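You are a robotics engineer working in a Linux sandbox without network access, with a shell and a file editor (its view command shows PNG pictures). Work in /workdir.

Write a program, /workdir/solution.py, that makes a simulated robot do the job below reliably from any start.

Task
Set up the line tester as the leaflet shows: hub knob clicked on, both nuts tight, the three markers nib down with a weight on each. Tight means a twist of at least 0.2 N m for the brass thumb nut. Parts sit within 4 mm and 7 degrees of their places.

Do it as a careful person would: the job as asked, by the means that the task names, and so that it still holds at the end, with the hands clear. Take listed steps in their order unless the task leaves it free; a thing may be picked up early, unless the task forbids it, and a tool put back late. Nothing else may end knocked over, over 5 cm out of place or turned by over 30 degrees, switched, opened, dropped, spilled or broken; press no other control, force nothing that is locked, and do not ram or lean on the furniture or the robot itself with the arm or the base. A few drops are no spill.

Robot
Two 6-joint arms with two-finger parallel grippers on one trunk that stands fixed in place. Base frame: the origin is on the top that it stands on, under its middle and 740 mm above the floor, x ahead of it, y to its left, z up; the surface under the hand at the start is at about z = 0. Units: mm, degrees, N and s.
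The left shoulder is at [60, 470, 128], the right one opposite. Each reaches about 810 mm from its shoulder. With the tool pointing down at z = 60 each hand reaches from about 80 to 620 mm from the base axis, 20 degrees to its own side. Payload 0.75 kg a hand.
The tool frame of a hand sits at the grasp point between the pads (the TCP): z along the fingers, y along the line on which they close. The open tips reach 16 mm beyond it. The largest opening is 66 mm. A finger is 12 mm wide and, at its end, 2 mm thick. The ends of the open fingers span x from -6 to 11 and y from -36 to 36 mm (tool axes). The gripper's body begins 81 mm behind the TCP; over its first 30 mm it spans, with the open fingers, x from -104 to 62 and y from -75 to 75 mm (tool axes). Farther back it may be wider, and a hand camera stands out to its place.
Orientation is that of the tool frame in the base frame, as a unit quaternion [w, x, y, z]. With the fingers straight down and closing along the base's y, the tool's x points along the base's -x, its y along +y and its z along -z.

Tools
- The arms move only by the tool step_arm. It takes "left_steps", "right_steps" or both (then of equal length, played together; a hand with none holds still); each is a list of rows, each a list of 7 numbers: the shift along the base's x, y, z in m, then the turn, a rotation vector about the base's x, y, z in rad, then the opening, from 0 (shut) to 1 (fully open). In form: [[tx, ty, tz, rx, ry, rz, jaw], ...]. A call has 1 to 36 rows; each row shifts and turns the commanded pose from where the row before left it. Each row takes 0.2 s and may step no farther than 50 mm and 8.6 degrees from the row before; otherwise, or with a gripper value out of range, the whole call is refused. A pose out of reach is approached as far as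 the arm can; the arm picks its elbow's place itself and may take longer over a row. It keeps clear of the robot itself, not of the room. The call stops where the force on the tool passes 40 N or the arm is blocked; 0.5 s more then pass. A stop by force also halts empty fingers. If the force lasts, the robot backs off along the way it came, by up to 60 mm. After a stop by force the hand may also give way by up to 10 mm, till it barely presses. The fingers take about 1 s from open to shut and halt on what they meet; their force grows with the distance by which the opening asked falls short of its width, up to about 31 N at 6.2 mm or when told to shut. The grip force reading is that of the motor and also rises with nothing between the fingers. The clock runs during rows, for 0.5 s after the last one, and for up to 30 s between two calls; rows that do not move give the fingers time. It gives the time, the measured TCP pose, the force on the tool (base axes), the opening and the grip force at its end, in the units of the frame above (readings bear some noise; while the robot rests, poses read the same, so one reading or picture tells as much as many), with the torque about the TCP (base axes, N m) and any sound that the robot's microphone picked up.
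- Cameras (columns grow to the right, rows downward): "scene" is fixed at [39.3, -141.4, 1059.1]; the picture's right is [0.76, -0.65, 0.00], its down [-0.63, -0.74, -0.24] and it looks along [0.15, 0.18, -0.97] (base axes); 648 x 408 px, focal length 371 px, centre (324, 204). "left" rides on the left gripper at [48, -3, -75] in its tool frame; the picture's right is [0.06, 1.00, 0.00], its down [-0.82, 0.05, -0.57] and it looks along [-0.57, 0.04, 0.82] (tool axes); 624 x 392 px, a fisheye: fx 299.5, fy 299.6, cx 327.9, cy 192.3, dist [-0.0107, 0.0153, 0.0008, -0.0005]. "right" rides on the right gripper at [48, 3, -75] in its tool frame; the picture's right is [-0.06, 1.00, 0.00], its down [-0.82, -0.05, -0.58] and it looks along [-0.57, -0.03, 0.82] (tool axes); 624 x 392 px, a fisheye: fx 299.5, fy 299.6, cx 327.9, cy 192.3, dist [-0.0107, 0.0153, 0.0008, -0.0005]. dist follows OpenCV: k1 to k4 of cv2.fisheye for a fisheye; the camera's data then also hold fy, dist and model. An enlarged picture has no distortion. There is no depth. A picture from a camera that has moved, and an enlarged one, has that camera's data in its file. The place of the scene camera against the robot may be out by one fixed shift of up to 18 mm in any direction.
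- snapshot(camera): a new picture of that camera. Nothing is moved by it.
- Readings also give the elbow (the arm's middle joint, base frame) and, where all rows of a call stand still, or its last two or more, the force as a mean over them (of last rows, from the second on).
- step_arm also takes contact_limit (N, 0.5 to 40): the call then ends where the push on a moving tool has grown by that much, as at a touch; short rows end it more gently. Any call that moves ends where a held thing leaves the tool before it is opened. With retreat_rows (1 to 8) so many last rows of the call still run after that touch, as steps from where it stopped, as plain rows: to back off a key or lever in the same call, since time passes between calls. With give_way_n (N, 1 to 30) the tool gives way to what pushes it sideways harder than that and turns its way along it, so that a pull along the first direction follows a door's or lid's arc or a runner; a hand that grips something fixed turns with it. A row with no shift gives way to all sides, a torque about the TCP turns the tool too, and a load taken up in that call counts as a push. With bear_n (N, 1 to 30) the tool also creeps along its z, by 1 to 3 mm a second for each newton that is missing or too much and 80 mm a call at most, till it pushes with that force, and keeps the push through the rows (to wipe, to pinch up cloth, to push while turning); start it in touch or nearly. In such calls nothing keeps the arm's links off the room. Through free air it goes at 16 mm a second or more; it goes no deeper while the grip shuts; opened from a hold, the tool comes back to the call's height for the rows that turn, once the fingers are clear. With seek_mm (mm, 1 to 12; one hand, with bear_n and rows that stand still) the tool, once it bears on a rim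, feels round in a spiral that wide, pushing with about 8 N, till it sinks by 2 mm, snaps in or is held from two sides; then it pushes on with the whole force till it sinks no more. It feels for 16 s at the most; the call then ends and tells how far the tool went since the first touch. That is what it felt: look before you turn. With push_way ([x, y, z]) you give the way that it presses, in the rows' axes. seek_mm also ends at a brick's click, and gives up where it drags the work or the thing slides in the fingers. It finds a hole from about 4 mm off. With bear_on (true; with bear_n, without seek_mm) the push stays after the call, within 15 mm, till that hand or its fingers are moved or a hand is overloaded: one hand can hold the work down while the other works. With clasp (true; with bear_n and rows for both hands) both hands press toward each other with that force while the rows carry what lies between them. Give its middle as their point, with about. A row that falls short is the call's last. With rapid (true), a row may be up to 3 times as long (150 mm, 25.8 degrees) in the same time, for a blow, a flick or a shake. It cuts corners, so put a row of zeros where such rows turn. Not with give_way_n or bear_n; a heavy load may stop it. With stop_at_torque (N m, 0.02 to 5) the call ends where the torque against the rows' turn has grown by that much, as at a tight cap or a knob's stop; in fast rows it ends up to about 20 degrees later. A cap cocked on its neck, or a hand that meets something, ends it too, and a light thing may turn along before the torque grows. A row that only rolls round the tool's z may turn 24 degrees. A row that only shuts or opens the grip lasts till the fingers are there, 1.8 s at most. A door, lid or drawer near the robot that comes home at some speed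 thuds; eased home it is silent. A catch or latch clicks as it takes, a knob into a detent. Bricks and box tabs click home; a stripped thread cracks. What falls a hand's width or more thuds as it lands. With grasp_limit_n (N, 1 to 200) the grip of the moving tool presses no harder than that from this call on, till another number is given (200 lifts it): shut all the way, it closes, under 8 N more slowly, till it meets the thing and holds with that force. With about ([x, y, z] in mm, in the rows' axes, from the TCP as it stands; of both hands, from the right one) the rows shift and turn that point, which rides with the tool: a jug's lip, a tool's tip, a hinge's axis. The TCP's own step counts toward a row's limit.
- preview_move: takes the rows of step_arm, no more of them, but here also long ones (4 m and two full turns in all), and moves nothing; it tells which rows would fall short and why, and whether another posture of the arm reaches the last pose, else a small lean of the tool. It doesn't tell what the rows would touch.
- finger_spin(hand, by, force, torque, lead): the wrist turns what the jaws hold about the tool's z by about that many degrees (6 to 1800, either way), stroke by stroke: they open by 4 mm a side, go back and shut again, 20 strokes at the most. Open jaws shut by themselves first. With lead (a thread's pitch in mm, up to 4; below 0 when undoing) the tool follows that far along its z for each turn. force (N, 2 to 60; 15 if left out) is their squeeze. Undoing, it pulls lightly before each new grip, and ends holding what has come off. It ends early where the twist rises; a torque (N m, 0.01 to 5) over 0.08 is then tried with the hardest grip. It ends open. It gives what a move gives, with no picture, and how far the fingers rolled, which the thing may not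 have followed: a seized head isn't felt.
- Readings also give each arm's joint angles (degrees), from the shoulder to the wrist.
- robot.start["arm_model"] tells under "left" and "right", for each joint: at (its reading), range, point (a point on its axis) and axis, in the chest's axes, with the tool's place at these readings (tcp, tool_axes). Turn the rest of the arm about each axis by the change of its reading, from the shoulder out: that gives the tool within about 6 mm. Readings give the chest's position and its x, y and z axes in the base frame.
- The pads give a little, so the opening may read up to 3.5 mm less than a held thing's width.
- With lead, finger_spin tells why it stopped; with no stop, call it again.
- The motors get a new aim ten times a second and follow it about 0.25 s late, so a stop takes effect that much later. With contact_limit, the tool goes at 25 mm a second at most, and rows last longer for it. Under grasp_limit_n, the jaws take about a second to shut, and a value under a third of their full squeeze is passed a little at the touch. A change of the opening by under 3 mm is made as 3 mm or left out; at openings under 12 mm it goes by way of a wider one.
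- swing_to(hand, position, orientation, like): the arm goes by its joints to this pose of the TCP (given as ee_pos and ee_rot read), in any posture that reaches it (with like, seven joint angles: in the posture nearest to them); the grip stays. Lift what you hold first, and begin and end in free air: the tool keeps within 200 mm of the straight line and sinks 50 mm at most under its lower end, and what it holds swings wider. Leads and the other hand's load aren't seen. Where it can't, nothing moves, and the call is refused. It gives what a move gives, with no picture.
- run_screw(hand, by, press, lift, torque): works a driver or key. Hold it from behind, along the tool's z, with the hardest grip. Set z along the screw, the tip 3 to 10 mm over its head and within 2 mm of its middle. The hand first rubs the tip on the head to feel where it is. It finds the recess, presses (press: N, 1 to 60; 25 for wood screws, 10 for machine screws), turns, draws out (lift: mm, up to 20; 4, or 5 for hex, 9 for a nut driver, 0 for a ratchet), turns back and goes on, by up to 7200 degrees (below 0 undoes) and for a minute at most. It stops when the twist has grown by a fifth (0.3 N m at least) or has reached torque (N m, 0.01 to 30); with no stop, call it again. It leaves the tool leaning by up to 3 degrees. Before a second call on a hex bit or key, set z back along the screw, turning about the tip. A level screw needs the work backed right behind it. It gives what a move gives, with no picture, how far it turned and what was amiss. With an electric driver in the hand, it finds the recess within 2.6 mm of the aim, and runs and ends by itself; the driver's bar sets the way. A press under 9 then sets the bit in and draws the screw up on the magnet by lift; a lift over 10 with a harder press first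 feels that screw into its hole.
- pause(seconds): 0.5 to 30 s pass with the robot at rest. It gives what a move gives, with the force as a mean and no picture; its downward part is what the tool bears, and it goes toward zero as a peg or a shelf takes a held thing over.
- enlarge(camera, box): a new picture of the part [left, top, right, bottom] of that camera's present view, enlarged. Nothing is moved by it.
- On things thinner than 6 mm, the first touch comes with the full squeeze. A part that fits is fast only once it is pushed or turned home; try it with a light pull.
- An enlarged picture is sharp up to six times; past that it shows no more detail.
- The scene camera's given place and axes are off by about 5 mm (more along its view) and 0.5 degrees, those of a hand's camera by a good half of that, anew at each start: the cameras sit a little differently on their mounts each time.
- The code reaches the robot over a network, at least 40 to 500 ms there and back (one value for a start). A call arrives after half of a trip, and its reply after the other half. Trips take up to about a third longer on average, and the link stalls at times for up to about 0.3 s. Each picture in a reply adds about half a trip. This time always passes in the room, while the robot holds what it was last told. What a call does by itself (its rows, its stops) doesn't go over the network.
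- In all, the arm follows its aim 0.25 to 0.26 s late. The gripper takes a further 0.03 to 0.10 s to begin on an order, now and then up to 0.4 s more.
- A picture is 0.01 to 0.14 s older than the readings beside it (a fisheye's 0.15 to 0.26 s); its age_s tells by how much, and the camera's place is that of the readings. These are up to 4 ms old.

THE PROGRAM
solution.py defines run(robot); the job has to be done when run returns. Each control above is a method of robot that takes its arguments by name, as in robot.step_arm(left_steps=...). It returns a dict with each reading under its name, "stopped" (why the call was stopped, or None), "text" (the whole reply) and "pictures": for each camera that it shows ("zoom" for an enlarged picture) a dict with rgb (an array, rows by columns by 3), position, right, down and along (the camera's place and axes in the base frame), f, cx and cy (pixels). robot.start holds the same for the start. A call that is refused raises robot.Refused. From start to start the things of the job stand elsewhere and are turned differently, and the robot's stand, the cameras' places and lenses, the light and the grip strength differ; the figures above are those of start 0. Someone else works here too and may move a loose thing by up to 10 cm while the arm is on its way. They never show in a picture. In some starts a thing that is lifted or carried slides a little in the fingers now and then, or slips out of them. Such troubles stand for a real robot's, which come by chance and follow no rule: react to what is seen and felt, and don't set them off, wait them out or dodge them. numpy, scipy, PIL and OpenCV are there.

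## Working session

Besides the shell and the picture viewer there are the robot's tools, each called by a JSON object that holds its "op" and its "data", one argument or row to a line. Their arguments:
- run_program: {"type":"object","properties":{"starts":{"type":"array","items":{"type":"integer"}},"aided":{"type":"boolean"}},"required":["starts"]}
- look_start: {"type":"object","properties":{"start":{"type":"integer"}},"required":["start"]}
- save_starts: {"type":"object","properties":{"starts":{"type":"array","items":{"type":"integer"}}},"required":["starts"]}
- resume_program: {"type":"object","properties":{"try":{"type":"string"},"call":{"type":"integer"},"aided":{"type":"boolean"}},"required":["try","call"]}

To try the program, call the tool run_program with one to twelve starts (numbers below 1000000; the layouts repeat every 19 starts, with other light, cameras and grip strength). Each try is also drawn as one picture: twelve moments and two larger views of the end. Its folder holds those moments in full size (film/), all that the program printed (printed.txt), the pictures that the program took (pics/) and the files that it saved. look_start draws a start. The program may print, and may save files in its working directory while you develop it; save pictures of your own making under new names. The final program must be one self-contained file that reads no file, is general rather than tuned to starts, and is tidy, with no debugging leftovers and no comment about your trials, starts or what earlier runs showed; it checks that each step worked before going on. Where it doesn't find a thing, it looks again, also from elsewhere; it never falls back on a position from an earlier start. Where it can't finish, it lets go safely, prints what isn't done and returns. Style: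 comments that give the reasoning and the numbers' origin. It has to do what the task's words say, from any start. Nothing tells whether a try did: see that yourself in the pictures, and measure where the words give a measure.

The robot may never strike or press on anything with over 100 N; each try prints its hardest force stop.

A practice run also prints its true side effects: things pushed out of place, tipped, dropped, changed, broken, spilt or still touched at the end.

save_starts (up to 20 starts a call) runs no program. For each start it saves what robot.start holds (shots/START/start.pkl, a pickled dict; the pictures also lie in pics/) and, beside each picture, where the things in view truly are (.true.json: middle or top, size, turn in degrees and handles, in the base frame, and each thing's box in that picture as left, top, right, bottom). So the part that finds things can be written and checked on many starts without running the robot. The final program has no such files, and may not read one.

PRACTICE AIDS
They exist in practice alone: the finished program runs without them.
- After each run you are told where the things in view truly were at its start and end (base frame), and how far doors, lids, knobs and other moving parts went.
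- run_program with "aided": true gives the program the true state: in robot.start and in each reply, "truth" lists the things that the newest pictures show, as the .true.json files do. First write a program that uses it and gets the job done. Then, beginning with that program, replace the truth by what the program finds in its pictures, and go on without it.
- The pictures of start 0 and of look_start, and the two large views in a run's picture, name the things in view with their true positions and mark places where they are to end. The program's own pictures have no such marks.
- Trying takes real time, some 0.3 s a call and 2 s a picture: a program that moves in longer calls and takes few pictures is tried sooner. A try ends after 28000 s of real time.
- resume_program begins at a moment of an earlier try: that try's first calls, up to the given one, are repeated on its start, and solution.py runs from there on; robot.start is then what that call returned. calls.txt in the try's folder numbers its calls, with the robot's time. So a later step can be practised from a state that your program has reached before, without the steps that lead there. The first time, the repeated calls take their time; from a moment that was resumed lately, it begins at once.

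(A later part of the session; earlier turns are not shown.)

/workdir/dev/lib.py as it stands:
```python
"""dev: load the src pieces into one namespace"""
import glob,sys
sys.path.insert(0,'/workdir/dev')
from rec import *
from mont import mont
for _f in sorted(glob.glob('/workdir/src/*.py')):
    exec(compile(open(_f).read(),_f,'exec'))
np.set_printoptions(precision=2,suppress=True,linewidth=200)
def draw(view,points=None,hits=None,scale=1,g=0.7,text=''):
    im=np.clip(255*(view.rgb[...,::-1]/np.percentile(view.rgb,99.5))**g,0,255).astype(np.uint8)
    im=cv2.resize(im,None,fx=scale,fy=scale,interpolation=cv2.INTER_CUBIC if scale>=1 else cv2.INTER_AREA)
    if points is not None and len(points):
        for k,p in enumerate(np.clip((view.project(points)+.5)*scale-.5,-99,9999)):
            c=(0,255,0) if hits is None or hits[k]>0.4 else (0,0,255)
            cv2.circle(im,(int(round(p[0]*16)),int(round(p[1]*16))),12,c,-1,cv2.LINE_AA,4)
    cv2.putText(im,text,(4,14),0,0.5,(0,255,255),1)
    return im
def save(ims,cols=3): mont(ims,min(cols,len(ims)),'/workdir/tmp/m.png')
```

```bash
cd /workdir; wc -l src/*.py dev/instr.py; cat solution.py; wc runs/011_start*/trace.txt
```

```text
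   266 src/10_geometry.py
   217 src/20_vision.py
    73 src/30_kit.py
   144 src/40_arm.py
   229 src/45_hand.py
   131 src/48_search.py
   340 src/50_bench.py
   144 src/60_plan.py
   221 src/70_job.py
    91 src/80_run.py
    78 dev/instr.py
  1934 total
import sys; sys.path.insert(0,'/workdir/dev')
from instr import *
def run(robot):
    rb=install(robot); job=Job(rb); job.begin(); checkpoint(job,'0'); log(job.bench.dots)
    try:
        for step in job.steps: job.mount(step)
    except Trouble as t: print(t)
    log('cpu',time.process_time())
  184  2126 12570 runs/011_start11/trace.txt
  115  1270  7875 runs/011_start2/trace.txt
  299  3396 20445 total
```

```bash
cd /workdir; cat src/70_job.py src/80_run.py
```

```text
# ---------------------------------------------------------------------------
# Handling: taking a part, and putting it on. Each is measured in the hand's own camera just before
# the last few cm, so that the arm's errors cancel.
# ---------------------------------------------------------------------------

class Fitter:
    def __init__(self, bench):
        self.bench, self.planner = bench, Planner(bench)

    def go_to(self, hand, tool, like=Hand.REST):
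        self.bench.rest(self.bench.other(hand))
        self.bench.travel(hand, hand.joints_for(tool, like))

    def settle(self, hand, tool, within, point=PAD):
        """Brings the tool down to a pose until a point of it is within so many mm, sideways."""
        for tries in range(6):
            hand.approach(tool)
            miss = apply(hand.T, point) - apply(tool, point)
            if length(miss[:2]) < within * (1 + tries / 8) and abs(miss[2]) < 2:
                break

    def measure(self, hand, part, mm=3):
        """Fits a resting part in a fresh close-up. Where it is, 70 % or more of its edges show."""
        believed = part.T
        view = hand.look(part.centre, 55 + part.size)
        fit = refit(part, view, self.bench.things(part), leeway(part, mm))
        if fit.share < 0.4:
            part.T = believed
        return fit.share >= 0.4

    def check_grip(self, hand):
        """The pads give, so the opening reads up to 3.5 mm less than the part's width."""
        if not max(hand.part.width - 8, 0.5) < hand.width < hand.part.width + 3:
            raise Trouble(f'the {hand.part.name} is not squarely in the fingers')

    def measure_hold(self, hand):
        """Fits the part between the fingers: it can slide along the pads and swivel between them."""
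        self.check_grip(hand)
        part = hand.part
        view = hand.look(apply(hand.T @ hand.hold, part.middle), 45 + part.size)
        x, y, z = hand.T[:3, :3].T
        pad = apply(hand.T, PAD)
        moves = freedom([3 * x, 0.5 * y, 3 * z], np.array([0.5 * x, 5 * y, 0.5 * z]) * DEG)
        moves[:, :3] += np.cross(moves[:, 3:], part.centre - pad)
        if refit(part, view, self.bench.things(part), moves).share > 0.4:
            hand.hold = inv(hand.T) @ part.T
        part.T = hand.T @ hand.hold

    def over(self, part, tool):
        """How far the tool must rise for the fingertips to be level with the part's top."""
        return apply(part.T, part.corners)[:, 2].max() - apply(tool, PAD)[2] + 9

    def pick(self, hand, part, tool):
        grip, over = inv(part.T) @ tool, self.over(part, tool)
        hand.jaw = min(OPEN, part.width + SPARE)
        self.go_to(hand, shift(z=over + 20) @ tool)
        if not self.measure(hand, part):
            raise Trouble(f'the {part.name} is not where it was')
        tool = part.T @ grip
        self.settle(hand, shift(z=over + 3) @ tool, 1.2)
        hand.glide(tool)
        miss = hand.T[:3, 3] - tool[:3, 3]
        if length(miss) > 6:
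            raise Trouble(f'something is in the way beside the {part.name}')
        if length(miss) > 1.3:
            hand.glide(pose(-miss) @ tool)
        hand.set_jaw(0)
        hand.part, hand.hold, hand.source = part, inv(hand.T) @ part.T, part.T
        # The pads centre the part, and square its axis (the bridge's length) to themselves.
        middle, axis = apply(hand.hold, part.middle), hand.hold[:3, 1 if part.kind is BRIDGE else 2]
        hand.hold = twist(np.r_[-middle * Y, rotvec(align(axis, axis * [1, 0, 1]))], middle) @ hand.hold
        try:
            self.check_grip(hand)
        except Trouble:
            hand.part = None
            raise
        hand.glide(shift(z=pick_rise(part)) @ tool, still=3)
        self.measure_hold(hand)

    def lower(self, hand, tool, depth, point):
        """Lowers the last depth mm to a pose. Where the part stands on a rim, it is led round in small circles.

        The arm is soft, 0.45 N a mm, so a command 3 to 20 mm too deep is a light push.
        """
        for level in [level for level in (depth - 8, depth - 26) if level > 5] + [-3]:
            hand.glide(shift(z=level) @ tool, 6)
            for radius in (1, 1.9, 2.8, None):
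                if (apply(hand.T, point) - apply(tool, point))[2] < max(level, -0.5) + 4:
                    break
                if radius is None:
                    return False
                turns = np.arange(1, 12) * np.pi / 4
                hand.follow([hand.joints_for(shift(radius * np.cos(a), radius * np.sin(a), level) @ tool)
                             for a in turns] + [hand.joints_for(shift(z=level) @ tool)])
        return True

    def hover(self, hand, tool, mouth, rise):
        """A pose above tool, drawn aside so that the camera sees the mouth past the part, 11 degrees off the tool's axis."""
        above = shift(z=rise) @ tool
        x, _, z = apply(inv(above), mouth) - hand.mount[:3, 3]
        aside = pose(np.clip(x + 0.19 * z, -26, 0) * unit(tool[:3, 0] * [1, 1, 0])) @ above
        q = hand.calibration.joints_for(aside)
        return aside if hand.part.size < 40 and hand.kinematics.room(q) > 2 and self.bench.clearance(hand, q) > 10 else above

    def put(self, hand, place, depth=0, host=None):
        """Lowers the held part to a place, of which the last depth mm are on or in the host."""
        part, mouth = hand.part, apply(place, depth * Z)
        for attempt in range(3):
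            tool = self.planner.station(hand, part, place, hand.hold, depth + 15)[1]
            if tool is None:
                raise Trouble(f'the {part.name} sits too far askew in the fingers')
            aim = tool @ hand.hold
            self.go_to(hand, self.hover(hand, tool, mouth, depth + 20))
            if depth:
                self.bench.locate(hand)
            self.measure_hold(hand)
            if host:
                before = host.T
                self.measure(hand, host, 1.5)
                aim, host.T = pose(apply(host.T @ inv(before), mouth) - mouth) @ aim, before
            tool, foot = aim @ inv(hand.hold), hand.hold[:3, 3]
            hand.approach(shift(z=depth + 10) @ tool)
            if depth:
                self.settle(hand, shift(z=depth + 4) @ tool, 0.6, foot)
            if self.lower(hand, tool, depth, foot):
                return
            hand.glide(shift(z=depth + 20) @ tool)
        raise Trouble(f'the {part.name} does not go down onto its place')

    def let_go(self, hand):
        """Opens, rises clear, and looks where the part has come to rest."""
        part, hand.part = hand.part, None
        part.T = hand.T @ hand.hold
        hand.set_jaw(part.width + SPARE)
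        hand.glide(shift(z=self.over(part, hand.T) + 20) @ hand.calibration.true_pose(hand.wanted), still=3)
        if not self.measure(hand, part):
            raise Trouble(f'the {part.name} is not where it was put')

    def press_home(self, hand):
        """Push fits take up to 25 N."""
        for force in (28, 30):
            reply = hand.play([np.zeros(6)] * 25, bear_n=force, push_way=[0, 0, -1])
            hand.lose_track()
            hand.get_in_step()
            if any(sound in reply['text'] for sound in ('snap', 'click')):
                return
        raise Trouble('the hub knob did not click')

    def tighten(self, hand):
        for _ in range(5):
            reply = hand.read(self.bench.robot.finger_spin(hand=hand.side, by=1800, force=15, torque=0.3, lead=1.25))
            if reply['stopped'] or 'twist' in reply['text']:
                break
        hand.lose_track()
        return reply

    def pick_card(self, hand, card, hold, tool):
        """Pinches the rim from above at a slant, and lets the card tip into line with the pads as it rises."""
        back = -unit(tool[:3, 2] * [1, 1, 0])
        hand.jaw = CARD_TAKE
        self.go_to(hand, pose(26 * back + 25 * Z) @ tool, hand.LEVEL)
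        self.bench.locate(hand)
        grip = inv(card.T) @ tool
        if not self.measure(hand, card):
            raise Trouble('the card is not where it was')
        tool = card.T @ grip
        self.settle(hand, pose(22 * back) @ tool, 2)
        hand.glide(tool, 5)
        hand.set_jaw(0)
        hand.part, hand.hold, hand.source = card, hold, card.T
        pad, pivot = apply(tool, PAD), card.centre - STAND_RADIUS * back
        tip = rotvec(align(card.T[:3, 2], (tool @ hold)[:3, 2]))
        arc = [pose(pivot - pad + rot(share * tip) @ (pad - pivot)) @ tool for share in eased(10)]
        hand.follow([hand.joints_for(T) for T in arc], 0)
        hand.glide(shift(z=25) @ arc[-1])
        self.check_grip(hand)

    def watch_card(self, hand, watcher):
        """The holding hand's camera sees the card edge on, so the other hand looks for it."""
        self.check_grip(hand)
        card = hand.part
        card.T = hand.T @ hand.hold
        view = watcher.look(card.centre, 115)
        view.screens.append(hand.body())
        if refit(card, view, self.bench.things(card), any_way(4, 1.5)).share < 0.4:
            raise Trouble('the card does not show where the fingers should have it')
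        hand.hold = inv(hand.T) @ card.T

    def put_card(self, hand, seat):
        """Threads the card over the hub till its far rim lies on the turntable, then lets the near rim down."""
        bench, card, watcher = self.bench, hand.part, self.bench.other(hand)
        tool = self.planner.card_place(hand, seat, hand.hold, [card])[1]
        if tool is None:
            raise Trouble('no room for the hand beside the turntable')
        aim = tool @ hand.hold
        self.go_to(hand, shift(z=25) @ tool, hand.LEVEL)
        card.T = hand.T @ hand.hold
        post = bench.vantage(watcher, aim[:3, 3], 260, (85, 78, 71, 64, 57, 50))
        if post is None:
            raise Trouble('no place from which to watch the card')
        watcher.jaw = OPEN
        bench.travel(watcher, post)
        bench.locate(watcher)
        self.watch_card(hand, watcher)
        for _ in range(5):
            self.settle(hand, shift(z=10) @ aim @ inv(hand.hold), 0.6, hand.hold[:3, 3])
            self.watch_card(hand, watcher)
            if length((card.T - aim)[:2, 3]) < 0.9:
                break
        tool = aim @ inv(hand.hold)
        self.lower(hand, shift(z=2) @ tool, 0, hand.hold[:3, 3])
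        self.watch_card(hand, watcher)
        if length((card.T - aim)[:2, 3]) > 2.2 or (card.T - aim)[2, 3] > 3:
            raise Trouble('the card does not go over the hub')
        hand.part = None
        for opening in (14, CARD_LEAVE):
            hand.set_jaw(opening)
        hand.glide(pose(-26 * unit(tool[:3, 2] * [1, 1, 0])) @ tool, 4, 3)
        card.T = seat
        if not self.measure(watcher, card):
            raise Trouble('the card does not lie on the turntable')
# ---------------------------------------------------------------------------
# The job.
# ---------------------------------------------------------------------------

class Step:
    """One line of the leaflet: a kind of part, its seat, the height at which it meets what takes it, and that."""

    def __init__(self, kind, y, z, mouth, host=None):
        self.kind, self.y, self.z, self.depth, self.host, self.part = kind, y, z, mouth - z, host, None


class Job:
    def __init__(self, robot):
        self.robot = robot
        self.bench = Bench(robot)
        self.fitter = Fitter(self.bench)
        self.steps = []

    def begin(self):
        bench = self.bench
        for hand in bench.hands:
            bench.rest(hand)
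        view = View(self.robot.snapshot(camera='scene')['pictures']['scene'])
        view.screens = [body for hand in bench.hands for body in (hand.body(), *hand.links())]
        bench.find_tester(view)
        bench.survey()
        self.steps = self.leaflet()

    def leaflet(self):
        colours = max(itertools.permutations(MARKERS), key=lambda order: sum(self.bench.dots[pair] for pair in zip(HOLES, order)))
        turntable, bridge = Step(TURNTABLE, 0, 29, SPINDLE_TOP), Step(BRIDGE, 0, 79, POST_TOP)
        bushes = [Step(BUSH, y, 79, 91, bridge) for y in HOLES]
        markers = [Step(MARKERS[colour], bush.y, 39, 107, bush) for colour, bush in zip(colours, bushes)]
        return [Step(RING, 0, PLATE_TOP, SPINDLE_TOP), turntable, Step(CARD, 0, 37, 59, turntable),
                Step(KNOB, 0, 39, 59, turntable), *(Step(SLEEVE, y, PLATE_TOP, POST_TOP) for y in POSTS), bridge,
                *(Step(NUT, y, 91, POST_TOP) for y in POSTS), *bushes, *markers,
                *(Step(WEIGHT, marker.y, 166, 177, marker) for marker in markers)]

    def seat(self, step):
        """Where a step's part belongs: upright, on the axis of its host as that was last seen."""
        seat = self.bench.frame @ shift(0, step.y, step.z)
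        if step.host:
            host = step.host
            seat[:2, 3] = apply(host.part.T, (0, step.y - host.y, step.z + step.depth - host.z))[:2]
        return seat

    def fetch(self, step):
        """Gets a loose part for this step into a hand that can put it on, by way of other places if need be."""
        bench, fitter, seat = self.bench, self.fitter, self.seat(step)
        loose = [part for part in bench.parts if part.kind is step.kind and not part.mounted]
        if not loose:
            raise Trouble(f'no {step.kind.name} is to be seen')
        part = min(loose, key=lambda part: length(part.centre - seat[:3, 3]))
        if part.kind is CARD:
            cost, *leg = fitter.planner.card_leg(part, seat)
            if cost == np.inf:
                raise Trouble('no way to take the card')
            fitter.pick_card(leg[0], part, *leg[1:])
            return leg[0]
        for _ in range(6):
            cost, *leg = fitter.planner.first_leg(part, seat, step.depth + 20)
            if cost == np.inf:
                break
            hand, hold, tool, place = leg
            part.T = tool @ hold
            fitter.pick(hand, part, tool)
            if place is seat:
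                return hand
            fitter.put(hand, place)
            fitter.let_go(hand)
        raise Trouble(f'no way to take the {part.name}')

    def mount(self, step):
        fitter, seat = self.fitter, self.seat(step)
        hand = self.fetch(step)
        part = hand.part
        if step.kind is CARD:
            fitter.put_card(hand, seat)
        else:
            # The knob stops 3 mm short of its click, and a nut on the first turn of the thread.
            short = {KNOB: 3, NUT: step.depth - 1}.get(step.kind, 0)
            fitter.put(hand, seat @ shift(z=short), step.depth - short, step.host and step.host.part)
            if step.kind is KNOB:
                fitter.press_home(hand)
            if step.kind is NUT:
                fitter.tighten(hand)
            hand.hold = inv(hand.T) @ seat
            fitter.let_go(hand)
        if length((part.T - seat)[:3, 3]) > 3.5 or angle(part.T[:3, 2], Z) > 5 * DEG:
            raise Trouble(f'the {part.name} does not sit in its place')
        step.part, part.mounted = part, True
```

```bash
cd /workdir; cat runs/011_start2/trace.txt; ls . dev
```

```text
   5   12  tester 0.84 [348.9 -36.0 -0.0]
   7   19       jaw 20 20.3 0.0
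   9   21       jaw 66.0 66.0 0.1
  10   22     fingers True [-2.3 0.8 0.1 0.0 -0.1 0.2]
  11   23     reg (np.float64(0.8), np.float64(263.19999999999914)) [-5.8 -10.0 -0.0] [-2.6 -0.8 0.2]
  16   28     reg (np.float64(0.76), np.float64(179.09999999999945)) [0.1 -0.6 1.8] [0.0 -0.1 0.0]
  21   34     reg (np.float64(0.85), np.float64(260.19999999999914)) [-0.3 0.9 0.5] [-0.2 0.1 0.0]
  26   39     reg (np.float64(0.71), np.float64(167.09999999999957)) [-2.1 -0.9 -3.9] [0.3 -0.6 -0.1]
  31   45     reg (np.float64(0.76), np.float64(160.0999999999995)) [-0.9 0.3 2.4] [-0.1 -0.2 0.1]
  36   50     reg (np.float64(0.9), np.float64(105.49999999999956)) [0.6 -0.9 0.9] [0.3 -0.2 0.1]
  41   54     reg (np.float64(0.91), np.float64(70.99999999999976)) [-0.4 0.6 0.7] [-0.1 -0.1 0.0]
  47   65       jaw 20 20.4 0.1
  49   66       jaw 66.0 65.6 0.2
  50   67     fingers True [0.3 0.7 1.0 0.1 0.0 -0.2]
  51   69     reg (np.float64(0.71), np.float64(304.84999999999906)) [-9.3 -0.1 3.4] [-0.4 3.3 3.6]
  56   74     reg (np.float64(0.8), np.float64(174.19999999999948)) [-0.0 -0.3 -0.9] [0.1 -0.0 0.1]
  61   80     reg (np.float64(0.72), np.float64(220.84999999999937)) [-0.4 0.3 -0.3] [-0.1 0.0 0.0]
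  66   85     reg (np.float64(0.81), np.float64(228.8499999999994)) [-0.0 -0.8 0.2] [0.1 0.0 0.0]
  71   91     reg (np.float64(0.64), np.float64(150.09999999999962)) [2.6 3.2 -1.3] [-0.5 0.0 -0.5]
  76   96     reg None [0.0 -0.0 0.0] [0.0 0.0 0.0]
  81  102     reg (np.float64(0.84), np.float64(299.299999999999)) [0.4 0.2 1.8] [0.1 0.2 0.1]
  86  107     reg (np.float64(0.84), np.float64(262.2999999999993)) [0.9 -1.0 4.4] [-0.1 -0.4 -0.0]
  90  116    found 4 
  90  132    found 38 
  90  132   inspect weig [-179,398,12] t90 e42
  98  160    found 1 weig [-179,397,13] t91 e48
  98  160   inspect slee [12,-410,10] t90 e33
 106  181    found 2 slee [11,-410,9] t90 e57; slee [11,-410,9] t90 e56
 106  181   inspect nut [-133,158,17] t180 e10
 114  200    found 1 nut [-133,159,17] t180 e2
 114  207    found 1 nut [-133,158,17] t180 e10
 114  207   inspect nut [-133,158,17] t180 e10
 121  226    found 0 
 121  233    found 1 nut [-133,158,17] t180 e10
 121  233   inspect nut [-133,158,17] t180 e10
 128  251    found 0 
 128  251  PARTS brid [-150,0,26] t0 e207; card [50,-270,40] t0 e122; turn [43,270,24] t0 e110; bush [3,-183,23] t0 e104; bush [-102,-360,22] t0 e86; mark [-90,215,82] t1 e77; mark [-91,336,81] t1 e69; mark [-90,275,81] t1 e69; ring [-91,-279,12] t1 e68; knob [-145,-345,20] t0 e56; bush [-256,-192,13] t180 e47; weig [-149,228,19] t0 e42; slee [-57,-198,37] t0 e41; nut [-32,-379,15] t0 e37; weig [-114,373,20] t0 e33; weig [-179,397,13] t91 e48; slee [11,-410,9] t90 e57 | missing ['nut']
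 128  251  CHECKPOINT 0
 128  251  Counter({(34, 'blue'): 7, (-55, 'red'): 6, (74, 'grey'): 6})
 128  251  STEP 1 bearing ring
 128  253   leg bearing ring cost 8.0 right alpha 0 tool tilt 1 seat
 131  263    measure 0.86/164 moved [-0.9 1.5 -1.0] bearing ring rig[-91.6 -277.8 10.6] t0.2 (err[-0.6 1.2 -2.4] true t0)
 132  265       appr [-2.0 0.4 0.5 0.1 -0.1 0.3]
 133  266       appr [1.2 0.4 0.3 0.0 0.2 -0.2]
 134  269       glide [1.2 0.6 -0.0 0.1 0.1 -0.3] F [-1.0 -1.3 11.2]
 135  274       glide [1.3 2.1 0.2 0.2 -0.1 0.2] F [5.5 3.8 -3.0]
 136  277       jaw 0 30.4 30.9
 137  280       glide [-1.8 -0.1 1.2 -0.1 0.1 0.3] F [0.0 -0.4 -4.8]
 138  281    hold 0.90/169 w 30.4 moved [0.3 -0.1 -1.5] [-0.0 -0.2 -0.0] bearing ring rig[-93.3 -279.7 47.5] t0.4 (err[-1.3 0.3 -1.5] true t0)
 141  293     reg (np.float64(0.86), np.float64(130.7499999999996)) [-0.2 -1.1 -1.3] [-0.1 -0.3 -0.0]
 142  294    hold 0.86/166 w 30.4 moved [-0.2 0.1 -0.1] [0.8 1.9 -0.0] bearing ring rig[9.4 18.2 58.3] t2.8 (err[0.4 0.2 -0.7] true t1)
 143  297       appr [0.4 -0.5 -0.2 -0.1 0.1 -0.1]
 144  299       appr [0.7 1.3 0.6 0.4 -0.3 -0.0]
 145  301       appr [-0.3 0.4 1.6 -0.1 -0.1 0.1]
 146  302       glide [-0.5 0.6 -0.1 -0.1 -0.1 0.0] F [0.1 -0.5 2.7]
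 147  306       glide [-0.9 0.3 2.4 -0.0 -0.1 0.1] F [3.6 4.5 10.4]
 147  306    lower True [-0.8 0.3 -0.6] calls 2
 147  306    put tool tilt 2 q [55 40 66  3 70 -4]
 148  310       jaw 42 42.1 0.0
 149  314       glide [-3.1 1.1 -5.7 -0.3 0.5 0.2] F [3.4 5.2 -4.3]
 150  315    measure 0.82/145 moved [-0.6 0.5 -0.6] bearing ring rig[-0.6 0.5 24.4] t0.0 (err[-0.6 0.5 -0.6] true t0)
 150  315  MOUNTED bearing ring
 150  315  CHECKPOINT 1
 150  315  STEP 2 turntable
 150  316   leg turntable cost 6.4 left alpha 10 tool tilt 10 seat
 154  324    measure 0.88/124 moved [0.3 0.3 0.6] turntable rig[42.9 270.6 24.2] t0.0 (err[0.9 0.6 0.2] true t0)
 155  326       appr [0.9 -2.3 2.1 0.2 -0.2 0.1]
 156  327       appr [-0.5 0.1 2.4 -0.2 0.2 -0.2]
 157  329       appr [-0.5 -0.1 -0.5 0.2 0.0 -0.1]
 158  329       glide [0.5 -0.2 -1.4 -0.2 -0.1 0.0] F [3.4 -3.2 2.0]
 159  330       glide [-0.5 0.3 -2.1 0.1 0.3 0.1] F [9.9 -6.8 -2.9]
 160  333       jaw 0 15.6 30.8
 161  337       glide [-2.0 1.2 -6.7 0.1 0.8 0.1] F [-0.2 -0.9 -8.7]
 162  338    hold 0.89/99 w 15.6 moved [-0.4 0.1 -0.4] [-0.2 -0.3 -0.0] turntable rig[42.2 271.2 53.8] t0.2 (err[1.2 0.2 0.8] true t0)
 165  350     reg (np.float64(0.96), np.float64(24.999999999999837)) [-0.8 0.4 0.1] [-0.3 0.1 -0.1]
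 166  351    hold 0.86/99 w 15.6 moved [-0.0 0.0 0.0] [0.0 -0.0 0.0] turntable rig[0.7 0.8 74.0] t0.1 (err[-0.3 0.8 -1.0] true t0)
 167  353       appr [1.7 0.8 -1.1 -0.0 -0.1 0.1]
 168  355       appr [-0.8 -0.9 -1.3 -0.0 -0.2 -0.0]
 169  357       appr [1.2 0.5 -0.4 -0.1 0.1 0.2]
 170  359       appr [-1.5 -0.5 0.3 0.2 -0.0 0.2]
 171  361       appr [1.2 0.3 -1.5 -0.1 0.3 -0.1]
 172  363       appr [-0.2 1.2 -2.8 0.4 -0.0 -0.1]
 173  365       appr [0.3 -1.1 2.6 -0.2 0.2 0.0]
 174  370       glide [-0.2 0.5 3.0 -0.2 -0.3 0.1] F [1.1 -3.7 4.1]
 174  370    lower True [-0.1 0.4 0.0] calls 1
 174  370    put tool tilt 11 q [-63  45  55   9  70 150]
 175  372       jaw 26 25.6 0.0
 176  373       glide [-1.9 -0.4 -2.2 0.1 -0.1 -0.1] F [0.9 1.0 -5.2]
 177  374    measure 0.87/125 moved [0.2 0.5 -0.1] turntable rig[0.2 0.5 43.2] t0.2 (err[0.2 0.5 -0.8] true t0)
 177  374  MOUNTED turntable
 177  374  CHECKPOINT 2
 177  374  STEP 3 card
 184  392     reg (np.float64(0.81), np.float64(132.19999999999942)) [2.4 0.0 1.3] [-0.1 -0.3 -0.2]
 185  393    measure 0.86/155 moved [-0.3 0.7 0.1] card rig[49.7 -269.5 40.2] t0.1 (err[-0.3 0.5 0.2] true t0)
 186  395       appr [-0.2 0.6 2.0 0.3 0.0 0.0]
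 187  396       glide [0.6 0.1 -0.1 0.2 0.1 0.2] F [8.0 -1.8 -3.7]
 188  399       jaw 0 5.8 31.2
 190  409       glide [-1.7 0.4 -1.5 0.3 0.5 0.1] F [0.5 0.0 -5.7]
 193  423     reg (np.float64(0.81), np.float64(232.49999999999932)) [-0.0 -0.1 0.2] [-0.0 0.1 0.0]
 194  424    watch 0.97/140 w 1.0 moved [1.9 -1.6 0.3] [0.1 0.0 0.0] card rig[-4.9 2.4 83.7] t15.0 (err[0.1 -0.6 -0.3] true t15)
 195  427       appr [-0.7 1.1 0.9 0.3 0.2 0.1]
 196  429       appr [0.8 -0.6 0.1 0.1 -0.2 0.2]
 197  431       appr [-0.0 0.8 0.3 -0.1 0.1 -0.0]
 198  433       appr [-0.9 -0.7 0.1 -0.1 -0.1 -0.2]
 199  435       appr [-0.1 0.1 0.5 0.2 0.0 0.0]
 200  436    watch 0.97/142 w 1.0 moved [0.1 -0.3 -0.2] [0.1 0.0 -0.0] card rig[-0.2 1.0 69.2] t14.8 (err[-0.2 0.0 0.2] true t15)
 201  439       glide [-1.0 0.3 -0.4 0.1 0.1 0.1] F [-1.6 -1.7 4.0]
 201  439    lower True [-1.1 0.3 -3.1] calls 1
 202  440    watch 0.98/142 w 1.0 moved [-0.3 0.5 -0.1] [-0.7 0.0 0.0] card rig[-0.9 1.7 58.1] t14.1 (err[0.1 -0.3 0.1] true t14)
 203  444       jaw 14 13.9 0.0
 204  445       jaw 40 39.8 0.0
 205  447       glide [0.3 -0.6 -2.1 -0.2 0.4 0.1] F [4.7 1.7 -5.2]
 206  447    measure 0.53/162 moved [-0.8 -0.5 9.0] card rig[-0.7 -0.0 47.0] t0.3 (err[0.3 -2.0 -11.0] true t15)
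 206  447  TROUBLE the card does not sit in its place
 206  447  cpu 62.543002169
.:
dev
pics
runs
shots
solution.py
src
start0
tmp

dev:
__pycache__
ba.py
cks.py
cover.py
crops.py
dbg.py
ed.py
fits.py
instr.py
kin0.py
lib.py
mont.py
mytrace.py
off2.py
offline.py
plan0.py
rec.py
show.py
tcrops.py
tfit.py
```

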